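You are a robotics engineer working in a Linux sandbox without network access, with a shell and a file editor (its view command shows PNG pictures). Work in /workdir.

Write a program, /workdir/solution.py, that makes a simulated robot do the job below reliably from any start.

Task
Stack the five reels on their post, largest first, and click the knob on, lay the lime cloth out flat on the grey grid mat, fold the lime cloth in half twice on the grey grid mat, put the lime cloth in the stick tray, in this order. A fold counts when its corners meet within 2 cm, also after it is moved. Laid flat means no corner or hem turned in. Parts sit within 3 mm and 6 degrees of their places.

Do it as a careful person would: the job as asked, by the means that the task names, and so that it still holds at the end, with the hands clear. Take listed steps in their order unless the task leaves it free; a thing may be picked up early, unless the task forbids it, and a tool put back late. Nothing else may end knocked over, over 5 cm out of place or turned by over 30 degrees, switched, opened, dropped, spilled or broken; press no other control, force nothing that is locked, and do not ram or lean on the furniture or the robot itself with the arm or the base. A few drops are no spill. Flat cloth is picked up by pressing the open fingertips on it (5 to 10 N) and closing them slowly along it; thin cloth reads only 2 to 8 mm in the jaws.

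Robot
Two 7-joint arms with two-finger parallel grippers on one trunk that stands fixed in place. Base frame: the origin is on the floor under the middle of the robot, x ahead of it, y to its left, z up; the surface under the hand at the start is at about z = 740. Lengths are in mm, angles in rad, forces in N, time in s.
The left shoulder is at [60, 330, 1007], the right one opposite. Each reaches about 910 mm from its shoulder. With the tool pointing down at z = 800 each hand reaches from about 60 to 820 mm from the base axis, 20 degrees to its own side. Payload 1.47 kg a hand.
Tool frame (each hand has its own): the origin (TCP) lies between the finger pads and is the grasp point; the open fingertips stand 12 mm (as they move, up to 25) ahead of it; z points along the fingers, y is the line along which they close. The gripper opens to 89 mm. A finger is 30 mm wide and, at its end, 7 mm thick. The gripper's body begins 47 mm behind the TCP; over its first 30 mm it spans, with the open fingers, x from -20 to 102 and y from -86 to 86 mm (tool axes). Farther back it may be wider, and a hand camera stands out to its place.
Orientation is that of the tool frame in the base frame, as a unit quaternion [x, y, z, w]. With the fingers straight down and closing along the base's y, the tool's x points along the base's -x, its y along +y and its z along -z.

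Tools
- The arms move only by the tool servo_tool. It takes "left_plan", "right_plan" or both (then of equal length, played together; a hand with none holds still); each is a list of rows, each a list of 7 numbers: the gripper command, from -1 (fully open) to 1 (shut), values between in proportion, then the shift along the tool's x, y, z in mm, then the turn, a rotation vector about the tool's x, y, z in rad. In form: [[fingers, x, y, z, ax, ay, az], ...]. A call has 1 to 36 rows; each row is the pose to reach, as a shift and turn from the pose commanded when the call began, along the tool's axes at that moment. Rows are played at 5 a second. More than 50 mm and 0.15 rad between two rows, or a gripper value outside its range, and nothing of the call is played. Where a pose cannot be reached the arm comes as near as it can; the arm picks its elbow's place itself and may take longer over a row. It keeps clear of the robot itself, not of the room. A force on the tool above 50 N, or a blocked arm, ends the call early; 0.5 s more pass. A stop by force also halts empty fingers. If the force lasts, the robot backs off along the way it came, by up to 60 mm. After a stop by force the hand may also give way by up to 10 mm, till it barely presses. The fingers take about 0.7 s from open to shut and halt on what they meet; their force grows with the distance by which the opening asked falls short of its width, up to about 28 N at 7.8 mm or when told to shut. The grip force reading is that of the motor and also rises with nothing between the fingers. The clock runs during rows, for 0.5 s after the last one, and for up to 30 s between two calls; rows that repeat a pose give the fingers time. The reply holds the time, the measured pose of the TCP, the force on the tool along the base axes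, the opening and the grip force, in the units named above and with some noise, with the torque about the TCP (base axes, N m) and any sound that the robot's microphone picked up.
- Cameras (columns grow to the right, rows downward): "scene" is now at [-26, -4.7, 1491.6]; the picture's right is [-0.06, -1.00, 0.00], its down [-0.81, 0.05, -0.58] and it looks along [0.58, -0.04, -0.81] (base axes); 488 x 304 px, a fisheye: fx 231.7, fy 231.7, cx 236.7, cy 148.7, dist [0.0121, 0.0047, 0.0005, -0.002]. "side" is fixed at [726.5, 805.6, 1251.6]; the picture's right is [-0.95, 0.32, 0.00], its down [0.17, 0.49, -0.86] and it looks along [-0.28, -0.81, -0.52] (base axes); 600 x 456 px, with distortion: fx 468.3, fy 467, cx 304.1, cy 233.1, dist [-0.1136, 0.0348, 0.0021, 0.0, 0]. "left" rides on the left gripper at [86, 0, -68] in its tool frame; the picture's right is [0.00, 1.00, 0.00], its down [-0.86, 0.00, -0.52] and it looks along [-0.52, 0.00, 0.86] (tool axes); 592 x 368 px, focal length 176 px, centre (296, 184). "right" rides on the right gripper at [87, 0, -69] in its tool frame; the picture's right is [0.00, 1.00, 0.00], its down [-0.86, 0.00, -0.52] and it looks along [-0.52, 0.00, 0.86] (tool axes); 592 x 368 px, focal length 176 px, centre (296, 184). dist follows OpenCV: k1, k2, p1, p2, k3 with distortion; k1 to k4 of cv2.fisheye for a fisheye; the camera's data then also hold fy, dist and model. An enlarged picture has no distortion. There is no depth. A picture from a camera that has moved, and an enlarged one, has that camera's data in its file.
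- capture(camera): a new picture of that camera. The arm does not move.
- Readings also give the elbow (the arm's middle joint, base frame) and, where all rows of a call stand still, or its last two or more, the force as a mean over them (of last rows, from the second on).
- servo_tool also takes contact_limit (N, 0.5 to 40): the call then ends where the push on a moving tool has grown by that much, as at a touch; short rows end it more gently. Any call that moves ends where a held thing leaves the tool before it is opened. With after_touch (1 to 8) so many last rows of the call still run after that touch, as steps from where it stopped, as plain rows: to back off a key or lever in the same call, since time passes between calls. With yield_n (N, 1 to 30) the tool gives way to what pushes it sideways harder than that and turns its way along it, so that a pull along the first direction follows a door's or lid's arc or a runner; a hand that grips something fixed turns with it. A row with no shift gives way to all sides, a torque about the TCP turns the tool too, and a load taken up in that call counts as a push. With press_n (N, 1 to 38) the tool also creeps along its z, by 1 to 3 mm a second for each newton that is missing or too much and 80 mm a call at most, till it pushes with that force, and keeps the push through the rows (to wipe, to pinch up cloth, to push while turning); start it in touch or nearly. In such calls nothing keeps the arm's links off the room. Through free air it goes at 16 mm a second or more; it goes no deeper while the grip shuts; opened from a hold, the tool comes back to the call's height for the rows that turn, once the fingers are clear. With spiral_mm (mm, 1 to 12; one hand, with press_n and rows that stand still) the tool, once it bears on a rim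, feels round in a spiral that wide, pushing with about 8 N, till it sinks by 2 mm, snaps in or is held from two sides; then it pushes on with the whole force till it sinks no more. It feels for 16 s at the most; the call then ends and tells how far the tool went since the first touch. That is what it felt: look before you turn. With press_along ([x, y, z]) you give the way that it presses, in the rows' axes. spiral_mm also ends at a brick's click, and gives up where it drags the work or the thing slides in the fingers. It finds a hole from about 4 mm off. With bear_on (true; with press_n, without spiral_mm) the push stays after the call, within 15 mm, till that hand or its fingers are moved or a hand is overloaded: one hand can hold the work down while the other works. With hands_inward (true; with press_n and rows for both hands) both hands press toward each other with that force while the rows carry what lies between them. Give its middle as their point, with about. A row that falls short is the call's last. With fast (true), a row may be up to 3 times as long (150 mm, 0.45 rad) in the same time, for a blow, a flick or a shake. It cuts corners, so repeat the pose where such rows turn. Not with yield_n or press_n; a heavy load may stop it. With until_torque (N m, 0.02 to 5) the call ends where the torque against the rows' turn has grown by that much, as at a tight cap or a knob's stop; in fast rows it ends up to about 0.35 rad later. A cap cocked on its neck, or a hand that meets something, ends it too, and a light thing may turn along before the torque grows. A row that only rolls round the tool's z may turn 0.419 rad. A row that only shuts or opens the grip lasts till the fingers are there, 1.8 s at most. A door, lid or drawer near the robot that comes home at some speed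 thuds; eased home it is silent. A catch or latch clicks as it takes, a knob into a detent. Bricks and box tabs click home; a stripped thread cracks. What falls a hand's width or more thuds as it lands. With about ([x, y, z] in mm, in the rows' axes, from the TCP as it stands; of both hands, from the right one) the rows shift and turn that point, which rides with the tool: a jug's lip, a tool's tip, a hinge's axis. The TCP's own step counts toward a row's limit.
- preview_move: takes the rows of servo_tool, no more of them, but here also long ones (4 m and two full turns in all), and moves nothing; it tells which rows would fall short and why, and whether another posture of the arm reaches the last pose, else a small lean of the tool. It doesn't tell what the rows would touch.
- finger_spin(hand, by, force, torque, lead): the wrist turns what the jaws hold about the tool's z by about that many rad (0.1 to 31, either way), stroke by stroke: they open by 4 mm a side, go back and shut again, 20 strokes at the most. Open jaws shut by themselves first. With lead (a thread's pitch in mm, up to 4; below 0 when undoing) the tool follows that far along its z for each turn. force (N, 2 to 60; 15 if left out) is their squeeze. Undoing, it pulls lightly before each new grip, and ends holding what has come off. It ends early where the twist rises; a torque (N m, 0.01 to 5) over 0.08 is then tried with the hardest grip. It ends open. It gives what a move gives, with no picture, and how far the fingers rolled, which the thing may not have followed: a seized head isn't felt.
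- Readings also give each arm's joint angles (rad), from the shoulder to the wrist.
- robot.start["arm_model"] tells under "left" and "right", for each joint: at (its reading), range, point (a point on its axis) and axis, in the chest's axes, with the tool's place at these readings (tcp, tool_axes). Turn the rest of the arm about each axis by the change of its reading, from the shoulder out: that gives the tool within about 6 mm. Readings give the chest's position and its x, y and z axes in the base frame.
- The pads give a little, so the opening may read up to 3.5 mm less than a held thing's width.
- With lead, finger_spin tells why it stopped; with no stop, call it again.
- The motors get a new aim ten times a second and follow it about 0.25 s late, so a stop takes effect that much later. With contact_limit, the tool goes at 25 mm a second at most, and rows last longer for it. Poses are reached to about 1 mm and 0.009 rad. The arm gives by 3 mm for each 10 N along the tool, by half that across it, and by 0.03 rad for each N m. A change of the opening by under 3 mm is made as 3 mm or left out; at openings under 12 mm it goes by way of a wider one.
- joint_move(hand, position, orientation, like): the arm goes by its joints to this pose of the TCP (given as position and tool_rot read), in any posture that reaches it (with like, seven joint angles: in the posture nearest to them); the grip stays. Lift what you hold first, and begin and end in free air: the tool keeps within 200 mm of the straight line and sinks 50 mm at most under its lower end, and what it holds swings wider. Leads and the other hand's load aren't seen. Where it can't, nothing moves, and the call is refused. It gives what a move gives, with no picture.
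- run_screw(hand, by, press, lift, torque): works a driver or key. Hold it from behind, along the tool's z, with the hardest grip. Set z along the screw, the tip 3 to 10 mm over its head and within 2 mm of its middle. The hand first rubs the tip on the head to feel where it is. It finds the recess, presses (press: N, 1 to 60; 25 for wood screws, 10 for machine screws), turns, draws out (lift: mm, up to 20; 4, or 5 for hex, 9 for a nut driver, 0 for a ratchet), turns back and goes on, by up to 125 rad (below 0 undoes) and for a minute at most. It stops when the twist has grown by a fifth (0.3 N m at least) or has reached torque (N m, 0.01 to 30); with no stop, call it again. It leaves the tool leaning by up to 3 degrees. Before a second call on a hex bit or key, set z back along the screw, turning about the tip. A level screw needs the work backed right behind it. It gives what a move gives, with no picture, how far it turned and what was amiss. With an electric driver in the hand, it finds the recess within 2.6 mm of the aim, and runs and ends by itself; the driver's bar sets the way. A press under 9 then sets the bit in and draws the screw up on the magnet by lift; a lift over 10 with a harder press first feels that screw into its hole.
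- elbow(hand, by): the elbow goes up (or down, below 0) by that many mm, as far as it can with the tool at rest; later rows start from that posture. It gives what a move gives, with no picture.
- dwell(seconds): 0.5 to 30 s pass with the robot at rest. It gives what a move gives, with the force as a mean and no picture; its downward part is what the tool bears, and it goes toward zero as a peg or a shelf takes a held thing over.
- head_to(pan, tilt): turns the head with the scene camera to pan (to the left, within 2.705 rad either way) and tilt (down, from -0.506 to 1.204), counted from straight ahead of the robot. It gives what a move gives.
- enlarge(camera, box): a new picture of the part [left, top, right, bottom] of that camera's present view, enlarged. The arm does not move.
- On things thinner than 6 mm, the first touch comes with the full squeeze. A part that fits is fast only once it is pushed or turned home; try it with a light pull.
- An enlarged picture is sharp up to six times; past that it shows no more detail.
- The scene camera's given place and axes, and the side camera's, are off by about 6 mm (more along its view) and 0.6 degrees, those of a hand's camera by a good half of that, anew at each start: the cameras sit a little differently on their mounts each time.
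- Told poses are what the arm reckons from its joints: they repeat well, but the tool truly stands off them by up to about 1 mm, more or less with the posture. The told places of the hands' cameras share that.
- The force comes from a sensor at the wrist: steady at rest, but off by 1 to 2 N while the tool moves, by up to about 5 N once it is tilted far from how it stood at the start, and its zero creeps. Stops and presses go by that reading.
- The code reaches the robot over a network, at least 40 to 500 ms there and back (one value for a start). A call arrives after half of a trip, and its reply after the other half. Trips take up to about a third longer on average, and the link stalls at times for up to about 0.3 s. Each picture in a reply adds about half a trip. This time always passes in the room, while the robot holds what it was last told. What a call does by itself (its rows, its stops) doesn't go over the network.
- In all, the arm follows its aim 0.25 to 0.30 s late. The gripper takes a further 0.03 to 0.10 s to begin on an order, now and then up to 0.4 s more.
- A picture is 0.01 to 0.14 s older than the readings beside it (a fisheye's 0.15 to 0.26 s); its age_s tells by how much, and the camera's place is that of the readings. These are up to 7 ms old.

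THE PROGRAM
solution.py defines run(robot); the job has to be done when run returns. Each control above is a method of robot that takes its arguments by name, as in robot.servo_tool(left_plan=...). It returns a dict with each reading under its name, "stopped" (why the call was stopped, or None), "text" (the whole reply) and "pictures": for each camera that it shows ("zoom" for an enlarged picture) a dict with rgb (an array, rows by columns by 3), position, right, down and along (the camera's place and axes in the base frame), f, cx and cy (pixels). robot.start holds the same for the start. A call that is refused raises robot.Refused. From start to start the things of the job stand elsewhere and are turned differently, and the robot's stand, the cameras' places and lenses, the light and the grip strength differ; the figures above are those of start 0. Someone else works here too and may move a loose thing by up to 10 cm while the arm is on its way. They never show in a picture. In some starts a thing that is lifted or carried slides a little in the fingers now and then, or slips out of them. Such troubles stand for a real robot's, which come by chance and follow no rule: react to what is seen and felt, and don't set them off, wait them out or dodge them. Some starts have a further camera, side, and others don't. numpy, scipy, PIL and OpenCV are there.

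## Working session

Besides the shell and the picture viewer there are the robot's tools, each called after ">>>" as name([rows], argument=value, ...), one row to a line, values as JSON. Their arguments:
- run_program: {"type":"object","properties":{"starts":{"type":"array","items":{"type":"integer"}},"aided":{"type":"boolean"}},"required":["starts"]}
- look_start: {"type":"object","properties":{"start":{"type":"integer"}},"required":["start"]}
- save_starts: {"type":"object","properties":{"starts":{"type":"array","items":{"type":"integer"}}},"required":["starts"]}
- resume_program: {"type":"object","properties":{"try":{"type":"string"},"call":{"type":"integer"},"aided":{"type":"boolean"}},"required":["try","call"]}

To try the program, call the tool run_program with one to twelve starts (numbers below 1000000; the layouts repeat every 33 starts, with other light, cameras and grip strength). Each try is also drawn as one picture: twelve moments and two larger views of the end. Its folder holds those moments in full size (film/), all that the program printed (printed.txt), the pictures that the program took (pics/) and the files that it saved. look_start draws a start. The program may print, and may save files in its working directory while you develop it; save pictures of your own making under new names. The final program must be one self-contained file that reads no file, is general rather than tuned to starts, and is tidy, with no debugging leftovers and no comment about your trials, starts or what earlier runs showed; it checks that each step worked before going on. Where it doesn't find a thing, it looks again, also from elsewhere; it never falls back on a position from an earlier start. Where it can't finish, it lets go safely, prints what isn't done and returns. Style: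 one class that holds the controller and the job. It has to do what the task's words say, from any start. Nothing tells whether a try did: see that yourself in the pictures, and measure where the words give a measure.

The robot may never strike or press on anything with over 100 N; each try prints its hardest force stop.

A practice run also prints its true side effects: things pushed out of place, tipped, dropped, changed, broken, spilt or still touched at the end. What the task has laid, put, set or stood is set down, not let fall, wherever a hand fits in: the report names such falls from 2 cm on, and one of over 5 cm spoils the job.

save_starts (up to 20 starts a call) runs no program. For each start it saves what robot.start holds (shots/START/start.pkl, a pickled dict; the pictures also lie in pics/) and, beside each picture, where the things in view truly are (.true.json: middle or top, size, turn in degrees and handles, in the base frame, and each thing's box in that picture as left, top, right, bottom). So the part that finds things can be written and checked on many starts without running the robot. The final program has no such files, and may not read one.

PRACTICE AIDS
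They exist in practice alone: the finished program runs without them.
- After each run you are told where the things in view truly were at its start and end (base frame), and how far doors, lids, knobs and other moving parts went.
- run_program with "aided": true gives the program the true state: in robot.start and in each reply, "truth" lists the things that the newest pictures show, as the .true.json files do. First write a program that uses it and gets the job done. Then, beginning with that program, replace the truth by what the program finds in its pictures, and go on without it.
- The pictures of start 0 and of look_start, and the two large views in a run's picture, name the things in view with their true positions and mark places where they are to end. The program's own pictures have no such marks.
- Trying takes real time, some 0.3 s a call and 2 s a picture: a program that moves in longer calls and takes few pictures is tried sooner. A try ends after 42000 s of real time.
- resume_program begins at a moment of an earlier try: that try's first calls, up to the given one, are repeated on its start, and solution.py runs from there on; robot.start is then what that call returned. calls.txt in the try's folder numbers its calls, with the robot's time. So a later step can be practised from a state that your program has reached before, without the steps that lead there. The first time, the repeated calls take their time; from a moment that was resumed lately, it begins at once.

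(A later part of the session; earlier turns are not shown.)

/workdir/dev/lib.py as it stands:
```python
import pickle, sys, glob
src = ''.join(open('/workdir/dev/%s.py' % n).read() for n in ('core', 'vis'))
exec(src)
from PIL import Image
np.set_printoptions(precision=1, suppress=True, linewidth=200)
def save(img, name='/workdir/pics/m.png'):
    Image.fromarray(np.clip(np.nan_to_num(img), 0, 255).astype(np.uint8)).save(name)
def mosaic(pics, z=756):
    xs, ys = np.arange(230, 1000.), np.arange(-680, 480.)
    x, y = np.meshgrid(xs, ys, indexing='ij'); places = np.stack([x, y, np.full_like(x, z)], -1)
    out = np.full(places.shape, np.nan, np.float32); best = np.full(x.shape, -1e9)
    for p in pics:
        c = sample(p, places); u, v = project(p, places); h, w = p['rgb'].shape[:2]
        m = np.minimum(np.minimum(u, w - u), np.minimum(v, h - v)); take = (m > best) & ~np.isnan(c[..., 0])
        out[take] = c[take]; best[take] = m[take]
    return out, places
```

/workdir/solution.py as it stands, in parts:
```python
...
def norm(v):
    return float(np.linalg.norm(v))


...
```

>>> run_program(starts=[300,301,302,303,304,305,306,307,308,309,310,311])

```text
start 300: the program ran to its end; ended at 427 s after 262 calls; force stops 0; side effects: none; picture: runs/100_start300/film.png
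truly, at the start (base frame, mm): ribbon post middle [318.0, 161.0, 794.0], turned -91.0 degrees; purple satin reel middle [535.0, -385.0, 748.0], turned 10.0 degrees; orange satin reel middle [374.0, -50.0, 748.0], turned -8.0 degrees; red satin reel middle [377.0, -178.0, 748.0], turned 31.0 degrees; teal satin reel middle [489.0, 247.0, 748.0], turned -4.0 degrees; pink satin reel middle [544.0, -313.0, 748.0], turned 133.0 degrees; post knob middle [877.0, -278.0, 750.0], turned -114.0 degrees; lime cloth middle [628.0, -20.0, 742.0], its own corners [[460.0, 125.0, 743.0], [483.0, -176.0, 743.0], [786.0, -159.0, 743.0], [763.0, 142.0, 745.0]], 100% lying open; grey grid mat top [635.0, -55.0, 742.0], turned 90.0 degrees; stick tray top [666.0, 278.0, 744.0], turned -92.0 degrees; stick tray middle [666.0, 278.0, 752.0], turned -92.0 degrees
truly, at the end (base frame, mm): ribbon post middle [318.0, 160.0, 794.0], turned -91.0 degrees; purple satin reel middle [318.0, 161.0, 764.0], turned 62.0 degrees; orange satin reel middle [318.0, 161.0, 780.0], turned 48.0 degrees; red satin reel middle [318.0, 161.0, 796.0], turned 96.0 degrees; teal satin reel middle [318.0, 161.0, 812.0], turned 20.0 degrees; pink satin reel middle [318.0, 161.0, 828.0], turned -167.0 degrees; post knob middle [318.0, 160.0, 847.0], turned -54.0 degrees; lime cloth middle [650.0, 276.0, 748.0], its own corners [[729.0, 202.0, 747.0], [720.0, 206.0, 745.0], [721.0, 204.0, 746.0], [717.0, 203.0, 746.0]], 27% lying open; grey grid mat top [635.0, -55.0, 742.0], turned 90.0 degrees; stick tray top [666.0, 278.0, 744.0], turned -92.0 degrees; brown shipping carton right bottom flap middle [412.0, 785.0, 745.0], turned to -0.0 degrees (shut 90.0, open 0.0); red tape gun middle [466.0, 594.0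, 769.0], turned 10.0 degrees; brown shipping carton back bottom flap middle [408.0, 820.0, 752.0], turned to 0.0 degrees (shut 90.0, open 0.0)
truly, parts that move: brown shipping carton right bottom flap turns from 90 (shut) to 0 (open) degrees: -0 at the start, -0 to -0 on the way, -0 at the end; brown shipping carton back bottom flap turns from 90 (shut) to 0 (open) degrees: 0 at the start, 0 to 0 on the way, 0 at the end; brown shipping carton right top flap turns from 90 (shut) to 0 (open) degrees: -0 at the start, -0 to -0 on the way, -0 at the end; brown shipping carton right wall turns from 90 (shut) to 0 (open) degrees: 2 at the start, 2 to 2 on the way, 2 at the end

start 301: the program ran to its end; ended at 411 s after 266 calls; force stops 0; side effects: none; picture: runs/100_start301/film.png
truly, at the start (base frame, mm): ribbon post middle [370.0, 16.0, 794.0], turned 168.0 degrees; purple satin reel middle [389.0, -351.0, 748.0], turned -113.0 degrees; orange satin reel middle [294.0, 137.0, 748.0], turned 19.0 degrees; red satin reel middle [364.0, -437.0, 748.0], turned -143.0 degrees; teal satin reel middle [494.0, 170.0, 748.0], turned -127.0 degrees; pink satin reel middle [770.0, -414.0, 748.0], turned -111.0 degrees; post knob middle [595.0, -442.0, 750.0], turned -164.0 degrees; lime cloth middle [602.0, -122.0, 742.0], its own corners [[431.0, 20.0, 742.0], [461.0, -281.0, 743.0], [763.0, -258.0, 743.0], [734.0, 43.0, 745.0]], 100% lying open; grey grid mat top [635.0, -155.0, 742.0], turned 90.0 degrees; stick tray top [718.0, 174.0, 744.0], turned -88.0 degrees; stick tray middle [718.0, 174.0, 752.0], turned -88.0 degrees
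truly, at the end (base frame, mm): ribbon post middle [370.0, 16.0, 794.0], turned 167.0 degrees; purple satin reel middle [371.0, 16.0, 764.0], turned -76.0 degrees; orange satin reel middle [370.0, 16.0, 780.0], turned 4.0 degrees; red satin reel middle [370.0, 16.0, 796.0], turned -101.0 degrees; teal satin reel middle [370.0, 16.0, 812.0], turned -127.0 degrees; pink satin reel middle [370.0, 16.0, 828.0], turned -56.0 degrees; post knob middle [370.0, 16.0, 847.0], turned -108.0 degrees; lime cloth middle [694.0, 169.0, 748.0], its own corners [[774.0, 104.0, 749.0], [770.0, 114.0, 745.0], [772.0, 103.0, 745.0], [773.0, 100.0, 746.0]], 27% lying open; grey grid mat top [635.0, -155.0, 742.0], turned 90.0 degrees; stick tray top [718.0, 174.0, 744.0], turned -88.0 degrees; brown shipping carton back bottom flap middle [408.0, 720.0, 752.0], turned to 0.0 degrees (shut 90.0, open 0.0); brown shipping carton right bottom flap middle [412.0, 685.0, 745.0], turned to -0.0 degrees (shut 90.0, open 0.0); red tape gun middle [466.0, 494.0, 769.0], turned 10.0 degrees; brown shipping carton back wall middle [502.0, 720.0, 752.0], turned to 178.0 degrees (shut 90.0, open 0.0)
truly, parts that move: brown shipping carton back bottom flap turns from 90 (shut) to 0 (open) degrees: 0 at the start, 0 to 0 on the way, 0 at the end; brown shipping carton right bottom flap turns from 90 (shut) to 0 (open) degrees: -0 at the start, -0 to -0 on the way, -0 at the end; brown shipping carton back wall turns from 90 (shut) to 0 (open) degrees: 178 at the start, 178 to 178 on the way, 178 at the end; brown shipping carton right top flap turns from 90 (shut) to 0 (open) degrees: -0 at the start, -0 to -0 on the way, -0 at the end

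start 302: the program ran to its end; ended at 454 s after 260 calls; force stops 0; side effects: none; picture: runs/100_start302/film.png
truly, at the start (base frame, mm): ribbon post middle [408.0, 219.0, 794.0], turned 77.0 degrees; purple satin reel middle [378.0, -79.0, 748.0], turned 126.0 degrees; orange satin reel middle [379.0, 120.0, 748.0], turned 167.0 degrees; red satin reel middle [580.0, -288.0, 748.0], turned 105.0 degrees; teal satin reel middle [470.0, 330.0, 748.0], turned 160.0 degrees; pink satin reel middle [663.0, -311.0, 748.0], turned -3.0 degrees; post knob middle [464.0, -327.0, 750.0], turned -172.0 degrees; lime cloth middle [646.0, -68.0, 742.0], its own corners [[439.0, 11.0, 743.0], [563.0, -264.0, 741.0], [842.0, -146.0, 742.0], [719.0, 130.0, 745.0]], 100% lying open; grey grid mat top [635.0, -55.0, 742.0], turned 90.0 degrees; stick tray top [662.0, 279.0, 744.0], turned -95.0 degrees; stick tray middle [662.0, 279.0, 752.0], turned -95.0 degrees
truly, at the end (base frame, mm): ribbon post middle [409.0, 219.0, 794.0], turned 77.0 degrees; purple satin reel middle [409.0, 219.0, 764.0], turned -160.0 degrees; orange satin reel middle [410.0, 219.0, 780.0], turned 170.0 degrees; red satin reel middle [409.0, 219.0, 796.0], turned 160.0 degrees; teal satin reel middle [409.0, 218.0, 812.0], turned 130.0 degrees; pink satin reel middle [410.0, 219.0, 828.0], turned 54.0 degrees; post knob middle [409.0, 219.0, 847.0], turned -111.0 degrees; lime cloth middle [660.0, 275.0, 748.0], its own corners [[740.0, 208.0, 748.0], [742.0, 216.0, 745.0], [744.0, 212.0, 746.0], [730.0, 209.0, 747.0]], 28% lying open; grey grid mat top [635.0, -55.0, 742.0], turned 90.0 degrees; stick tray top [662.0, 279.0, 744.0], turned -95.0 degrees; brown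 shipping carton right bottom flap middle [412.0, 785.0, 745.0], turned to -0.0 degrees (shut 90.0, open 0.0); red tape gun middle [466.0, 594.0, 769.0], turned 10.0 degrees; brown shipping carton back bottom flap middle [408.0, 820.0, 752.0], turned to 0.0 degrees (shut 90.0, open 0.0)
truly, parts that move: brown shipping carton right bottom flap turns from 90 (shut) to 0 (open) degrees: -0 at the start, -0 to -0 on the way, -0 at the end; brown shipping carton back bottom flap turns from 90 (shut) to 0 (open) degrees: 0 at the start, 0 to 0 on the way, 0 at the end; brown shipping carton right top flap turns from 90 (shut) to 0 (open) degrees: -0 at the start, -0 to -0 on the way, -0 at the end; brown shipping carton right wall turns from 90 (shut) to 0 (open) degrees: 2 at the start, 2 to 2 on the way, 2 at the end

start 303: the program ran to its end; ended at 443 s after 286 calls; force stops 0; side effects: none; picture: runs/100_start303/film.png
truly, at the start (base frame, mm): ribbon post middle [398.0, -103.0, 794.0], turned -30.0 degrees; purple satin reel middle [788.0, -332.0, 748.0], turned 85.0 degrees; orange satin reel middle [409.0, 265.0, 748.0], turned -1.0 degrees; red satin reel middle [673.0, -346.0, 748.0], turned 72.0 degrees; teal satin reel middle [427.0, 341.0, 748.0], turned -60.0 degrees; pink satin reel middle [486.0, -306.0, 748.0], turned -3.0 degrees; post knob middle [426.0, -321.0, 750.0], turned 101.0 degrees; lime cloth middle [629.0, -31.0, 742.0], its own corners [[418.0, 36.0, 741.0], [558.0, -232.0, 743.0], [830.0, -97.0, 743.0], [689.0, 170.0, 742.0]], 100% lying open; grey grid mat top [635.0, -55.0, 742.0], turned 90.0 degrees; stick tray top [697.0, 289.0, 744.0], turned -91.0 degrees; yellow painting t-shirt middle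 [590.0, -669.0, 765.0], its own corners (two of the hem, then the upper outer ends) [[580.0, -692.0, 741.0], [574.0, -669.0, 793.0], [540.0, -753.0, 741.0], [550.0, -573.0, 741.0]], the middle of its top edge [717.0, -730.0, 747.0], 21% lying open; stick tray middle [697.0, 289.0, 752.0], turned -91.0 degrees
truly, at the end (base frame, mm): ribbon post middle [398.0, -103.0, 794.0], turned -29.0 degrees; purple satin reel middle [398.0, -103.0, 764.0], turned 158.0 degrees; orange satin reel middle [399.0, -103.0, 780.0], turned -27.0 degrees; red satin reel middle [399.0, -103.0, 796.0], turned 110.0 degrees; teal satin reel middle [399.0, -103.0, 812.0], turned -75.0 degrees; pink satin reel middle [399.0, -103.0, 828.0], turned 0.0 degrees; post knob middle [398.0, -103.0, 847.0], turned 109.0 degrees; lime cloth middle [682.0, 290.0, 748.0], its own corners [[755.0, 218.0, 748.0], [757.0, 221.0, 745.0], [758.0, 217.0, 746.0], [748.0, 222.0, 747.0]], 27% lying open; grey grid mat top [635.0, -55.0, 742.0], turned 90.0 degrees; stick tray top [697.0, 289.0, 744.0], turned -91.0 degrees; brown shipping carton right bottom flap middle [412.0, 785.0, 745.0], turned to -0.0 degrees (shut 90.0, open 0.0); red tape gun middle [466.0, 594.0, 769.0], turned 10.0 degrees; brown shipping carton back bottom flap middle [408.0, 820.0, 752.0], turned to 0.0 degrees (shut 90.0, open 0.0)
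truly, parts that move: brown shipping carton right bottom flap turns from 90 (shut) to 0 (open) degrees: -0 at the start, -0 to -0 on the way, -0 at the end; brown shipping carton back bottom flap turns from 90 (shut) to 0 (open) degrees: 0 at the start, 0 to 0 on the way, 0 at the end; brown shipping carton right top flap turns from 90 (shut) to 0 (open) degrees: -0 at the start, -0 to -0 on the way, -0 at the end; brown shipping carton back top flap turns from 90 (shut) to 0 (open) degrees: 0 at the start, 0 to 0 on the way, 0 at the end

start 304: the program ran to its end; ended at 490 s after 264 calls; force stops 0; side effects: none; picture: runs/100_start304/film.png
truly, at the start (base frame, mm): ribbon post middle [380.0, 125.0, 794.0], turned 61.0 degrees; purple satin reel middle [544.0, -413.0, 748.0], turned -10.0 degrees; orange satin reel middle [396.0, 324.0, 748.0], turned 148.0 degrees; red satin reel middle [418.0, -192.0, 748.0], turned -58.0 degrees; teal satin reel middle [319.0, 295.0, 748.0], turned 52.0 degrees; pink satin reel middle [690.0, -275.0, 748.0], turned 98.0 degrees; post knob middle [479.0, -295.0, 750.0], turned -162.0 degrees; lime cloth middle [647.0, -50.0, 742.0], its own corners [[486.0, 103.0, 743.0], [495.0, -199.0, 743.0], [798.0, -197.0, 743.0], [790.0, 105.0, 745.0]], 100% lying open; grey grid mat top [635.0, -55.0, 742.0], turned 90.0 degrees; stick tray top [597.0, 295.0, 744.0], turned 93.0 degrees; stick tray middle [597.0, 295.0, 752.0], turned 93.0 degrees; red tape gun middle [466.0, 594.0, 769.0], turned 10.0 degrees; shipping label middle [702.0, 575.0, 815.0], turned -90.0 degrees
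truly, at the end (base frame, mm): ribbon post middle [381.0, 124.0, 794.0], turned 61.0 degrees; purple satin reel middle [381.0, 124.0, 764.0], turned 56.0 degrees; orange satin reel middle [381.0, 123.0, 780.0], turned 141.0 degrees; red satin reel middle [381.0, 123.0, 796.0], turned -13.0 degrees; teal satin reel middle [381.0, 124.0, 812.0], turned 35.0 degrees; pink satin reel middle [382.0, 124.0, 828.0], turned 150.0 degrees; post knob middle [381.0, 124.0, 847.0], turned -127.0 degrees; lime cloth middle [581.0, 294.0, 748.0], its own corners [[659.0, 228.0, 748.0], [663.0, 231.0, 745.0], [664.0, 230.0, 746.0], [651.0, 230.0, 747.0]], 28% lying open; grey grid mat top [635.0, -55.0, 742.0], turned 90.0 degrees; stick tray top [597.0, 295.0, 744.0], turned 93.0 degrees; brown shipping carton right bottom flap middle [412.0, 785.0, 745.0], turned to -0.0 degrees (shut 90.0, open 0.0); red tape gun middle [466.0, 594.0, 769.0], turned 10.0 degrees; brown shipping carton back bottom flap middle [408.0, 820.0, 752.0], turned to 0.0 degrees (shut 90.0, open 0.0)
truly, parts that move: brown shipping carton right bottom flap turns from 90 (shut) to 0 (open) degrees: -0 at the start, -0 to -0 on the way, -0 at the end; brown shipping carton back bottom flap turns from 90 (shut) to 0 (open) degrees: 0 at the start, 0 to 0 on the way, 0 at the end; brown shipping carton right top flap turns from 90 (shut) to 0 (open) degrees: -0 at the start, -0 to -0 on the way, -0 at the end; brown shipping carton back top flap turns from 90 (shut) to 0 (open) degrees: 0 at the start, 0 to 0 on the way, 0 at the end

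start 305: the program ran to its end; ended at 467 s after 268 calls; force stops 0; side effects: none; picture: runs/100_start305/film.png
truly, at the start (base frame, mm): ribbon post middle [460.0, 185.0, 794.0], turned -73.0 degrees; purple satin reel middle [621.0, -325.0, 748.0], turned 4.0 degrees; orange satin reel middle [367.0, 30.0, 748.0], turned -27.0 degrees; red satin reel middle [489.0, -326.0, 748.0], turned -115.0 degrees; teal satin reel middle [468.0, 303.0, 748.0], turned 63.0 degrees; pink satin reel middle [399.0, -233.0, 748.0], turned -51.0 degrees; post knob middle [751.0, -301.0, 750.0], turned -149.0 degrees; lime cloth middle [650.0, -61.0, 742.0], its own corners [[507.0, 108.0, 743.0], [482.0, -193.0, 743.0], [784.0, -224.0, 743.0], [809.0, 78.0, 745.0]], 100% lying open; grey grid mat top [635.0, -55.0, 742.0], turned 90.0 degrees; stick tray top [675.0, 275.0, 744.0], turned -91.0 degrees; stick tray middle [675.0, 275.0, 752.0], turned -91.0 degrees
truly, at the end (base frame, mm): ribbon post middle [461.0, 185.0, 794.0], turned -74.0 degrees; purple satin reel middle [461.0, 185.0, 764.0], turned 47.0 degrees; orange satin reel middle [461.0, 184.0, 780.0], turned -23.0 degrees; red satin reel middle [461.0, 184.0, 796.0], turned -77.0 degrees; teal satin reel middle [461.0, 185.0, 812.0], turned 73.0 degrees; pink satin reel middle [461.0, 185.0, 828.0], turned -12.0 degrees; post knob middle [461.0, 185.0, 847.0], turned -104.0 degrees; lime cloth middle [660.0, 280.0, 748.0], its own corners [[730.0, 203.0, 748.0], [733.0, 207.0, 745.0], [733.0, 204.0, 746.0], [718.0, 205.0, 747.0]], 27% lying open; grey grid mat top [635.0, -55.0, 742.0], turned 90.0 degrees; stick tray top [675.0, 275.0, 744.0], turned -91.0 degrees; brown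 shipping carton right bottom flap middle [412.0, 785.0, 745.0], turned to -0.0 degrees (shut 90.0, open 0.0); red tape gun middle [466.0, 594.0, 769.0], turned 10.0 degrees; brown shipping carton back bottom flap middle [408.0, 820.0, 752.0], turned to 0.0 degrees (shut 90.0, open 0.0)
truly, parts that move: brown shipping carton right bottom flap turns from 90 (shut) to 0 (open) degrees: -0 at the start, -0 to -0 on the way, -0 at the end; brown shipping carton back bottom flap turns from 90 (shut) to 0 (open) degrees: 0 at the start, 0 to 0 on the way, 0 at the end; brown shipping carton right top flap turns from 90 (shut) to 0 (open) degrees: -0 at the start, -0 to -0 on the way, -0 at the end

start 306: the program ran to its end; ended at 529 s after 304 calls; force stops 0; side effects: none; picture: runs/100_start306/film.png
truly, at the start (base frame, mm): ribbon post middle [397.0, 255.0, 794.0], turned -34.0 degrees; purple satin reel middle [553.0, -371.0, 748.0], turned 69.0 degrees; orange satin reel middle [419.0, 4.0, 748.0], turned 179.0 degrees; red satin reel middle [310.0, -262.0, 748.0], turned -68.0 degrees; teal satin reel middle [595.0, 181.0, 748.0], turned -41.0 degrees; pink satin reel middle [894.0, -367.0, 748.0], turned 137.0 degrees; post knob middle [711.0, -328.0, 750.0], turned -4.0 degrees; lime cloth middle [724.0, -100.0, 742.0], its own corners [[547.0, 34.0, 743.0], [590.0, -266.0, 743.0], [891.0, -228.0, 741.0], [848.0, 71.0, 745.0]], 100% lying open; grey grid mat top [685.0, -105.0, 742.0], turned 90.0 degrees; stick tray top [765.0, 238.0, 744.0], turned -95.0 degrees; yellow painting t-shirt middle [640.0, -719.0, 765.0], its own corners (two of the hem, then the upper outer ends) [[630.0, -742.0, 741.0], [624.0, -719.0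, 793.0], [590.0, -803.0, 741.0], [600.0, -623.0, 741.0]], the middle of its top edge [767.0, -780.0, 747.0], 21% lying open
truly, at the end (base frame, mm): ribbon post middle [396.0, 254.0, 794.0], turned -34.0 degrees; purple satin reel middle [396.0, 254.0, 764.0], turned 137.0 degrees; orange satin reel middle [395.0, 253.0, 780.0], turned -164.0 degrees; red satin reel middle [396.0, 253.0, 796.0], turned 27.0 degrees; teal satin reel middle [395.0, 253.0, 812.0], turned 1.0 degrees; pink satin reel middle [396.0, 253.0, 828.0], turned -164.0 degrees; post knob middle [396.0, 254.0, 847.0], turned 37.0 degrees; lime cloth middle [760.0, 233.0, 748.0], its own corners [[840.0, 166.0, 748.0], [841.0, 171.0, 745.0], [842.0, 169.0, 746.0], [828.0, 168.0, 747.0]], 27% lying open; grey grid mat top [685.0, -105.0, 742.0], turned 90.0 degrees; stick tray top [765.0, 238.0, 744.0], turned -95.0 degrees; brown shipping carton right bottom flap middle [462.0, 735.0, 745.0], turned to -0.0 degrees (shut 90.0, open 0.0); brown shipping carton back bottom flap middle [458.0, 770.0, 752.0], turned to 0.0 degrees (shut 90.0, open 0.0)
truly, parts that move: brown shipping carton right bottom flap turns from 90 (shut) to 0 (open) degrees: -0 at the start, -0 to -0 on the way, -0 at the end; brown shipping carton back bottom flap turns from 90 (shut) to 0 (open) degrees: 0 at the start, 0 to 0 on the way, 0 at the end; brown shipping carton right top flap turns from 90 (shut) to 0 (open) degrees: -0 at the start, -0 to -0 on the way, -0 at the end

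start 307: the program ran to its end; ended at 493 s after 270 calls; force stops 0; side effects: none; picture: runs/100_start307/film.png
truly, at the start (base frame, mm): ribbon post middle [490.0, 196.0, 794.0], turned -90.0 degrees; purple satin reel middle [881.0, -187.0, 748.0], turned -14.0 degrees; orange satin reel middle [435.0, 330.0, 748.0], turned 137.0 degrees; red satin reel middle [532.0, -321.0, 748.0], turned -98.0 degrees; teal satin reel middle [382.0, 236.0, 748.0], turned -52.0 degrees; pink satin reel middle [328.0, -296.0, 748.0], turned 3.0 degrees; post knob middle [612.0, -310.0, 750.0], turned 136.0 degrees; lime cloth middle [673.0, -8.0, 742.0], its own corners [[465.0, 67.0, 743.0], [594.0, -199.0, 743.0], [870.0, -81.0, 741.0], [741.0, 178.0, 762.0]], 100% lying open; grey grid mat top [635.0, -55.0, 742.0], turned 90.0 degrees; stick tray top [695.0, 290.0, 744.0], turned -86.0 degrees; stick tray middle [695.0, 290.0, 752.0], turned -86.0 degrees
truly, at the end (base frame, mm): ribbon post middle [490.0, 195.0, 794.0], turned -90.0 degrees; purple satin reel middle [490.0, 195.0, 764.0], turned 26.0 degrees; orange satin reel middle [490.0, 196.0, 780.0], turned 127.0 degrees; red satin reel middle [490.0, 196.0, 796.0], turned -61.0 degrees; teal satin reel middle [491.0, 196.0, 812.0], turned -62.0 degrees; pink satin reel middle [491.0, 196.0, 828.0], turned 53.0 degrees; post knob middle [490.0, 195.0, 847.0], turned -178.0 degrees; lime cloth middle [683.0, 291.0, 747.0], its own corners [[768.0, 227.0, 747.0], [761.0, 232.0, 745.0], [762.0, 230.0, 746.0], [758.0, 225.0, 746.0]], 26% lying open; grey grid mat top [635.0, -55.0, 742.0], turned 90.0 degrees; stick tray top [695.0, 290.0, 744.0], turned -86.0 degrees; brown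 shipping carton right bottom flap middle [412.0, 785.0, 745.0], turned to -0.0 degrees (shut 90.0, open 0.0); red tape gun middle [466.0, 594.0, 769.0], turned 10.0 degrees; brown shipping carton back bottom flap middle [408.0, 820.0, 752.0], turned to 0.0 degrees (shut 90.0, open 0.0)
truly, parts that move: brown shipping carton right bottom flap turns from 90 (shut) to 0 (open) degrees: -0 at the start, -0 to -0 on the way, -0 at the end; brown shipping carton back bottom flap turns from 90 (shut) to 0 (open) degrees: 0 at the start, 0 to 0 on the way, 0 at the end; brown shipping carton right top flap turns from 90 (shut) to 0 (open) degrees: -0 at the start, -0 to -0 on the way, -0 at the end; brown shipping carton back top flap turns from 90 (shut) to 0 (open) degrees: 0 at the start, 0 to 0 on the way, 0 at the end

start 308: the program ran to its end; ended at 508 s after 290 calls; force stops 0; side effects: none; picture: runs/100_start308/film.png
truly, at the start (base frame, mm): ribbon post middle [400.0, -76.0, 794.0], turned -130.0 degrees; purple satin reel middle [562.0, -356.0, 748.0], turned -89.0 degrees; orange satin reel middle [384.0, 322.0, 748.0], turned -166.0 degrees; red satin reel middle [415.0, -263.0, 748.0], turned 116.0 degrees; teal satin reel middle [472.0, 186.0, 748.0], turned -130.0 degrees; pink satin reel middle [523.0, -429.0, 748.0], turned 137.0 degrees; post knob middle [574.0, -419.0, 750.0], turned -97.0 degrees; lime cloth middle [633.0, -75.0, 742.0], its own corners [[457.0, 61.0, 743.0], [497.0, -239.0, 743.0], [799.0, -205.0, 743.0], [759.0, 94.0, 745.0]], 100% lying open; grey grid mat top [635.0, -55.0, 742.0], turned 90.0 degrees; stick tray top [666.0, 280.0, 744.0], turned -87.0 degrees; stick tray middle [666.0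, 280.0, 752.0], turned -87.0 degrees
truly, at the end (base frame, mm): ribbon post middle [400.0, -76.0, 794.0], turned -130.0 degrees; purple satin reel middle [400.0, -75.0, 764.0], turned 1.0 degrees; orange satin reel middle [400.0, -75.0, 780.0], turned 166.0 degrees; red satin reel middle [400.0, -75.0, 796.0], turned 125.0 degrees; teal satin reel middle [400.0, -76.0, 812.0], turned -144.0 degrees; pink satin reel middle [400.0, -75.0, 828.0], turned -170.0 degrees; post knob middle [400.0, -76.0, 847.0], turned -29.0 degrees; lime cloth middle [654.0, 278.0, 747.0], its own corners [[738.0, 211.0, 747.0], [730.0, 215.0, 745.0], [732.0, 212.0, 746.0], [724.0, 209.0, 746.0]], 27% lying open; grey grid mat top [635.0, -55.0, 742.0], turned 90.0 degrees; stick tray top [666.0, 280.0, 744.0], turned -87.0 degrees; brown shipping carton right bottom flap middle [412.0, 785.0, 745.0], turned to -0.0 degrees (shut 90.0, open 0.0); red tape gun middle [466.0, 594.0, 769.0], turned 10.0 degrees; brown shipping carton back bottom flap middle [408.0, 820.0, 752.0], turned to 0.0 degrees (shut 90.0, open 0.0)
truly, parts that move: brown shipping carton right bottom flap turns from 90 (shut) to 0 (open) degrees: -0 at the start, -0 to -0 on the way, -0 at the end; brown shipping carton back bottom flap turns from 90 (shut) to 0 (open) degrees: 0 at the start, 0 to 0 on the way, 0 at the end; brown shipping carton right top flap turns from 90 (shut) to 0 (open) degrees: -0 at the start, -0 to -0 on the way, -0 at the end; brown shipping carton right wall turns from 90 (shut) to 0 (open) degrees: 2 at the start, 2 to 2 on the way, 2 at the end

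start 309: the program ran to its end; ended at 411 s after 266 calls; force stops 0; side effects: none; picture: runs/100_start309/film.png
truly, at the start (base frame, mm): ribbon post middle [369.0, 263.0, 794.0], turned -114.0 degrees; purple satin reel middle [910.0, -261.0, 748.0], turned 47.0 degrees; orange satin reel middle [368.0, 33.0, 748.0], turned 105.0 degrees; red satin reel middle [574.0, -346.0, 748.0], turned 5.0 degrees; teal satin reel middle [465.0, 340.0, 748.0], turned 55.0 degrees; pink satin reel middle [588.0, -447.0, 748.0], turned -36.0 degrees; post knob middle [501.0, -345.0, 750.0], turned 178.0 degrees; lime cloth middle [661.0, -49.0, 742.0], its own corners [[448.0, 12.0, 743.0], [596.0, -252.0, 742.0], [862.0, -110.0, 741.0], [716.0, 154.0, 745.0]], 100% lying open; grey grid mat top [635.0, -55.0, 742.0], turned 90.0 degrees; stick tray top [674.0, 273.0, 744.0], turned -92.0 degrees; stick tray middle [674.0, 273.0, 752.0], turned -92.0 degrees; red tape gun middle [466.0, 594.0, 769.0], turned 10.0 degrees; shipping label middle [702.0, 575.0, 815.0], turned -90.0 degrees
truly, at the end (base frame, mm): ribbon post middle [370.0, 263.0, 794.0], turned -114.0 degrees; purple satin reel middle [371.0, 263.0, 764.0], turned 105.0 degrees; orange satin reel middle [371.0, 263.0, 780.0], turned 117.0 degrees; red satin reel middle [371.0, 263.0, 796.0], turned 64.0 degrees; teal satin reel middle [371.0, 263.0, 812.0], turned 43.0 degrees; pink satin reel middle [371.0, 263.0, 828.0], turned 37.0 degrees; post knob middle [370.0, 263.0, 847.0], turned -86.0 degrees; lime cloth middle [661.0, 276.0, 747.0], its own corners [[732.0, 202.0, 747.0], [735.0, 206.0, 745.0], [733.0, 202.0, 745.0], [726.0, 206.0, 746.0]], 27% lying open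; grey grid mat top [635.0, -55.0, 742.0], turned 90.0 degrees; stick tray top [674.0, 273.0, 744.0], turned -92.0 degrees; brown shipping carton right bottom flap middle [412.0, 785.0, 745.0], turned to -0.0 degrees (shut 90.0, open 0.0); red tape gun middle [466.0, 594.0, 769.0], turned 10.0 degrees; brown shipping carton back bottom flap middle [408.0, 820.0, 752.0], turned to 0.0 degrees (shut 90.0, open 0.0)
truly, parts that move: brown shipping carton right bottom flap turns from 90 (shut) to 0 (open) degrees: -0 at the start, -0 to -0 on the way, -0 at the end; brown shipping carton back bottom flap turns from 90 (shut) to 0 (open) degrees: 0 at the start, 0 to 0 on the way, 0 at the end; brown shipping carton right top flap turns from 90 (shut) to 0 (open) degrees: -0 at the start, -0 to -0 on the way, -0 at the end

start 310: the program ran to its end; ended at 440 s after 263 calls; force stops 0; side effects: none; picture: runs/100_start310/film.png
truly, at the start (base frame, mm): ribbon post middle [399.0, -134.0, 794.0], turned -28.0 degrees; purple satin reel middle [419.0, -249.0, 748.0], turned -174.0 degrees; orange satin reel middle [417.0, 132.0, 748.0], turned -85.0 degrees; red satin reel middle [515.0, -453.0, 748.0], turned 55.0 degrees; teal satin reel middle [464.0, 47.0, 748.0], turned -145.0 degrees; pink satin reel middle [789.0, -433.0, 748.0], turned -119.0 degrees; post knob middle [406.0, -320.0, 750.0], turned -99.0 degrees; lime cloth middle [667.0, -174.0, 742.0], its own corners [[491.0, -39.0, 743.0], [532.0, -339.0, 743.0], [833.0, -303.0, 743.0], [792.0, -4.0, 745.0]], 100% lying open; grey grid mat top [685.0, -155.0, 742.0], turned 90.0 degrees; stick tray top [713.0, 173.0, 744.0], turned -92.0 degrees
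truly, at the end (base frame, mm): ribbon post middle [399.0, -133.0, 794.0], turned -28.0 degrees; purple satin reel middle [400.0, -133.0, 764.0], turned 160.0 degrees; orange satin reel middle [400.0, -134.0, 780.0], turned -84.0 degrees; red satin reel middle [400.0, -134.0, 796.0], turned 123.0 degrees; teal satin reel middle [400.0, -134.0, 812.0], turned -138.0 degrees; pink satin reel middle [400.0, -134.0, 828.0], turned -59.0 degrees; post knob middle [399.0, -133.0, 847.0], turned -80.0 degrees; lime cloth middle [699.0, 175.0, 748.0], its own corners [[772.0, 102.0, 748.0], [776.0, 107.0, 745.0], [777.0, 103.0, 746.0], [762.0, 104.0, 747.0]], 28% lying open; grey grid mat top [685.0, -155.0, 742.0], turned 90.0 degrees; stick tray top [713.0, 173.0, 744.0], turned -92.0 degrees; brown shipping carton back bottom flap middle [458.0, 720.0, 752.0], turned to 0.0 degrees (shut 90.0, open 0.0); brown shipping carton right bottom flap middle [462.0, 685.0, 745.0], turned to -0.0 degrees (shut 90.0, open 0.0)
truly, parts that move: brown shipping carton back bottom flap turns from 90 (shut) to 0 (open) degrees: 0 at the start, 0 to 0 on the way, 0 at the end; brown shipping carton right bottom flap turns from 90 (shut) to 0 (open) degrees: -0 at the start, -0 to -0 on the way, -0 at the end; brown shipping carton right top flap turns from 90 (shut) to 0 (open) degrees: -0 at the start, -0 to -0 on the way, -0 at the end

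start 311: the program ran to its end; ended at 462 s after 283 calls; force stops 0; side effects: none; picture: runs/100_start311/film.png
truly, at the start (base frame, mm): ribbon post middle [432.0, -61.0, 794.0], turned 46.0 degrees; purple satin reel middle [720.0, -356.0, 748.0], turned 94.0 degrees; orange satin reel middle [491.0, 296.0, 748.0], turned 160.0 degrees; red satin reel middle [445.0, -195.0, 748.0], turned 22.0 degrees; teal satin reel middle [407.0, 168.0, 748.0], turned -23.0 degrees; pink satin reel middle [396.0, -300.0, 748.0], turned -150.0 degrees; post knob middle [638.0, -350.0, 750.0], turned -24.0 degrees; lime cloth middle [672.0, -57.0, 754.0], its own corners [[574.0, 27.0, 743.0], [590.0, -185.0, 743.0], [780.0, -125.0, 743.0], [717.0, 66.0, 743.0]], 45% lying open; grey grid mat top [685.0, -55.0, 742.0], turned 90.0 degrees; stick tray top [715.0, 250.0, 745.0], turned -80.0 degrees; stick tray middle [715.0, 250.0, 753.0], turned -80.0 degrees; red tape gun middle [516.0, 594.0, 769.0], turned 10.0 degrees
truly, at the end (base frame, mm): ribbon post middle [433.0, -59.0, 794.0], turned 45.0 degrees; purple satin reel middle [433.0, -59.0, 764.0], turned 132.0 degrees; orange satin reel middle [434.0, -59.0, 780.0], turned 140.0 degrees; red satin reel middle [434.0, -59.0, 796.0], turned 29.0 degrees; teal satin reel middle [434.0, -59.0, 812.0], turned -41.0 degrees; pink satin reel middle [433.0, -59.0, 828.0], turned -135.0 degrees; post knob middle [433.0, -59.0, 847.0], turned 14.0 degrees; lime cloth middle [706.0, 245.0, 749.0], its own corners [[795.0, 196.0, 748.0], [793.0, 202.0, 746.0], [796.0, 195.0, 747.0], [790.0, 191.0, 748.0]], 27% lying open; grey grid mat top [685.0, -55.0, 742.0], turned 90.0 degrees; stick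 tray top [715.0, 250.0, 745.0], turned -80.0 degrees; brown shipping carton right bottom flap middle [462.0, 785.0, 745.0], turned to -0.0 degrees (shut 90.0, open 0.0); brown shipping carton back bottom flap middle [458.0, 820.0, 752.0], turned to 0.0 degrees (shut 90.0, open 0.0)
truly, parts that move: brown shipping carton right bottom flap turns from 90 (shut) to 0 (open) degrees: -0 at the start, -0 to -0 on the way, -0 at the end; brown shipping carton back bottom flap turns from 90 (shut) to 0 (open) degrees: 0 at the start, 0 to 0 on the way, 0 at the end; brown shipping carton right top flap turns from 90 (shut) to 0 (open) degrees: -0 at the start, -0 to -0 on the way, -0 at the end
```

```bash
cd /workdir; python3 - <<'E'
import numpy as np
C={300:[[729,202,747],[720,206,745],[721,204,746],[717,203,746]],301:[[774,104,749],[770,114,745],[772,103,745],[773,100,746]],302:[[740,208,748],[742,216,745],[744,212,746],[730,209,747]],303:[[755,218,748],[757,221,745],[758,217,746],[748,222,747]],304:[[659,228,748],[663,231,745],[664,230,746],[651,230,747]],305:[[730,203,748],[733,207,745],[733,204,746],[718,205,747]],306:[[840,166,748],[841,171,745],[842,169,746],[828,168,747]],307:[[768,227,747],[761,232,745],[762,230,746],[758,225,746]],308:[[738,211,747],[730,215,745],[732,212,746],[724,209,746]],309:[[732,202,747],[735,206,745],[733,202,745],[726,206,746]],310:[[772,102,748],[776,107,745],[777,103,746],[762,104,747]],311:[[795,196,748],[793,202,746],[796,195,747],[790,191,748]]}
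print({k:round(max(np.linalg.norm(np.subtract(p,q)) for p in c for q in c)) for k,c in C.items()})
E
for d in runs/100_start*; do echo -n "$(basename $d) heads $(grep -c head_to $d/calls.txt) printed $(wc -c < $d/printed.txt); "; done; python3 dev/packs.py 100 && python3 -c "
from PIL import Image
a,b=Image.open('pics/m.png'),Image.open('pics/m2.png'); c=Image.new('RGB',(a.width,a.height*2)); c.paste(a,(0,0)); c.paste(b,(0,a.height)); c.resize((int(c.width*.7),int(c.height*.7))).save('pics/m.png')"
```

```text
{300: 12, 301: 14, 302: 14, 303: 11, 304: 13, 305: 15, 306: 14, 307: 10, 308: 14, 309: 9, 310: 15, 311: 12}
100_start300 heads 2 printed 0; 100_start301 heads 2 printed 0; 100_start302 heads 2 printed 0; 100_start303 heads 3 printed 0; 100_start304 heads 2 printed 0; 100_start305 heads 2 printed 0; 100_start306 heads 4 printed 0; 100_start307 heads 2 printed 0; 100_start308 heads 3 printed 0; 100_start309 heads 2 printed 0; 100_start310 heads 2 printed 0; 100_start311 heads 2 printed 0; 
```

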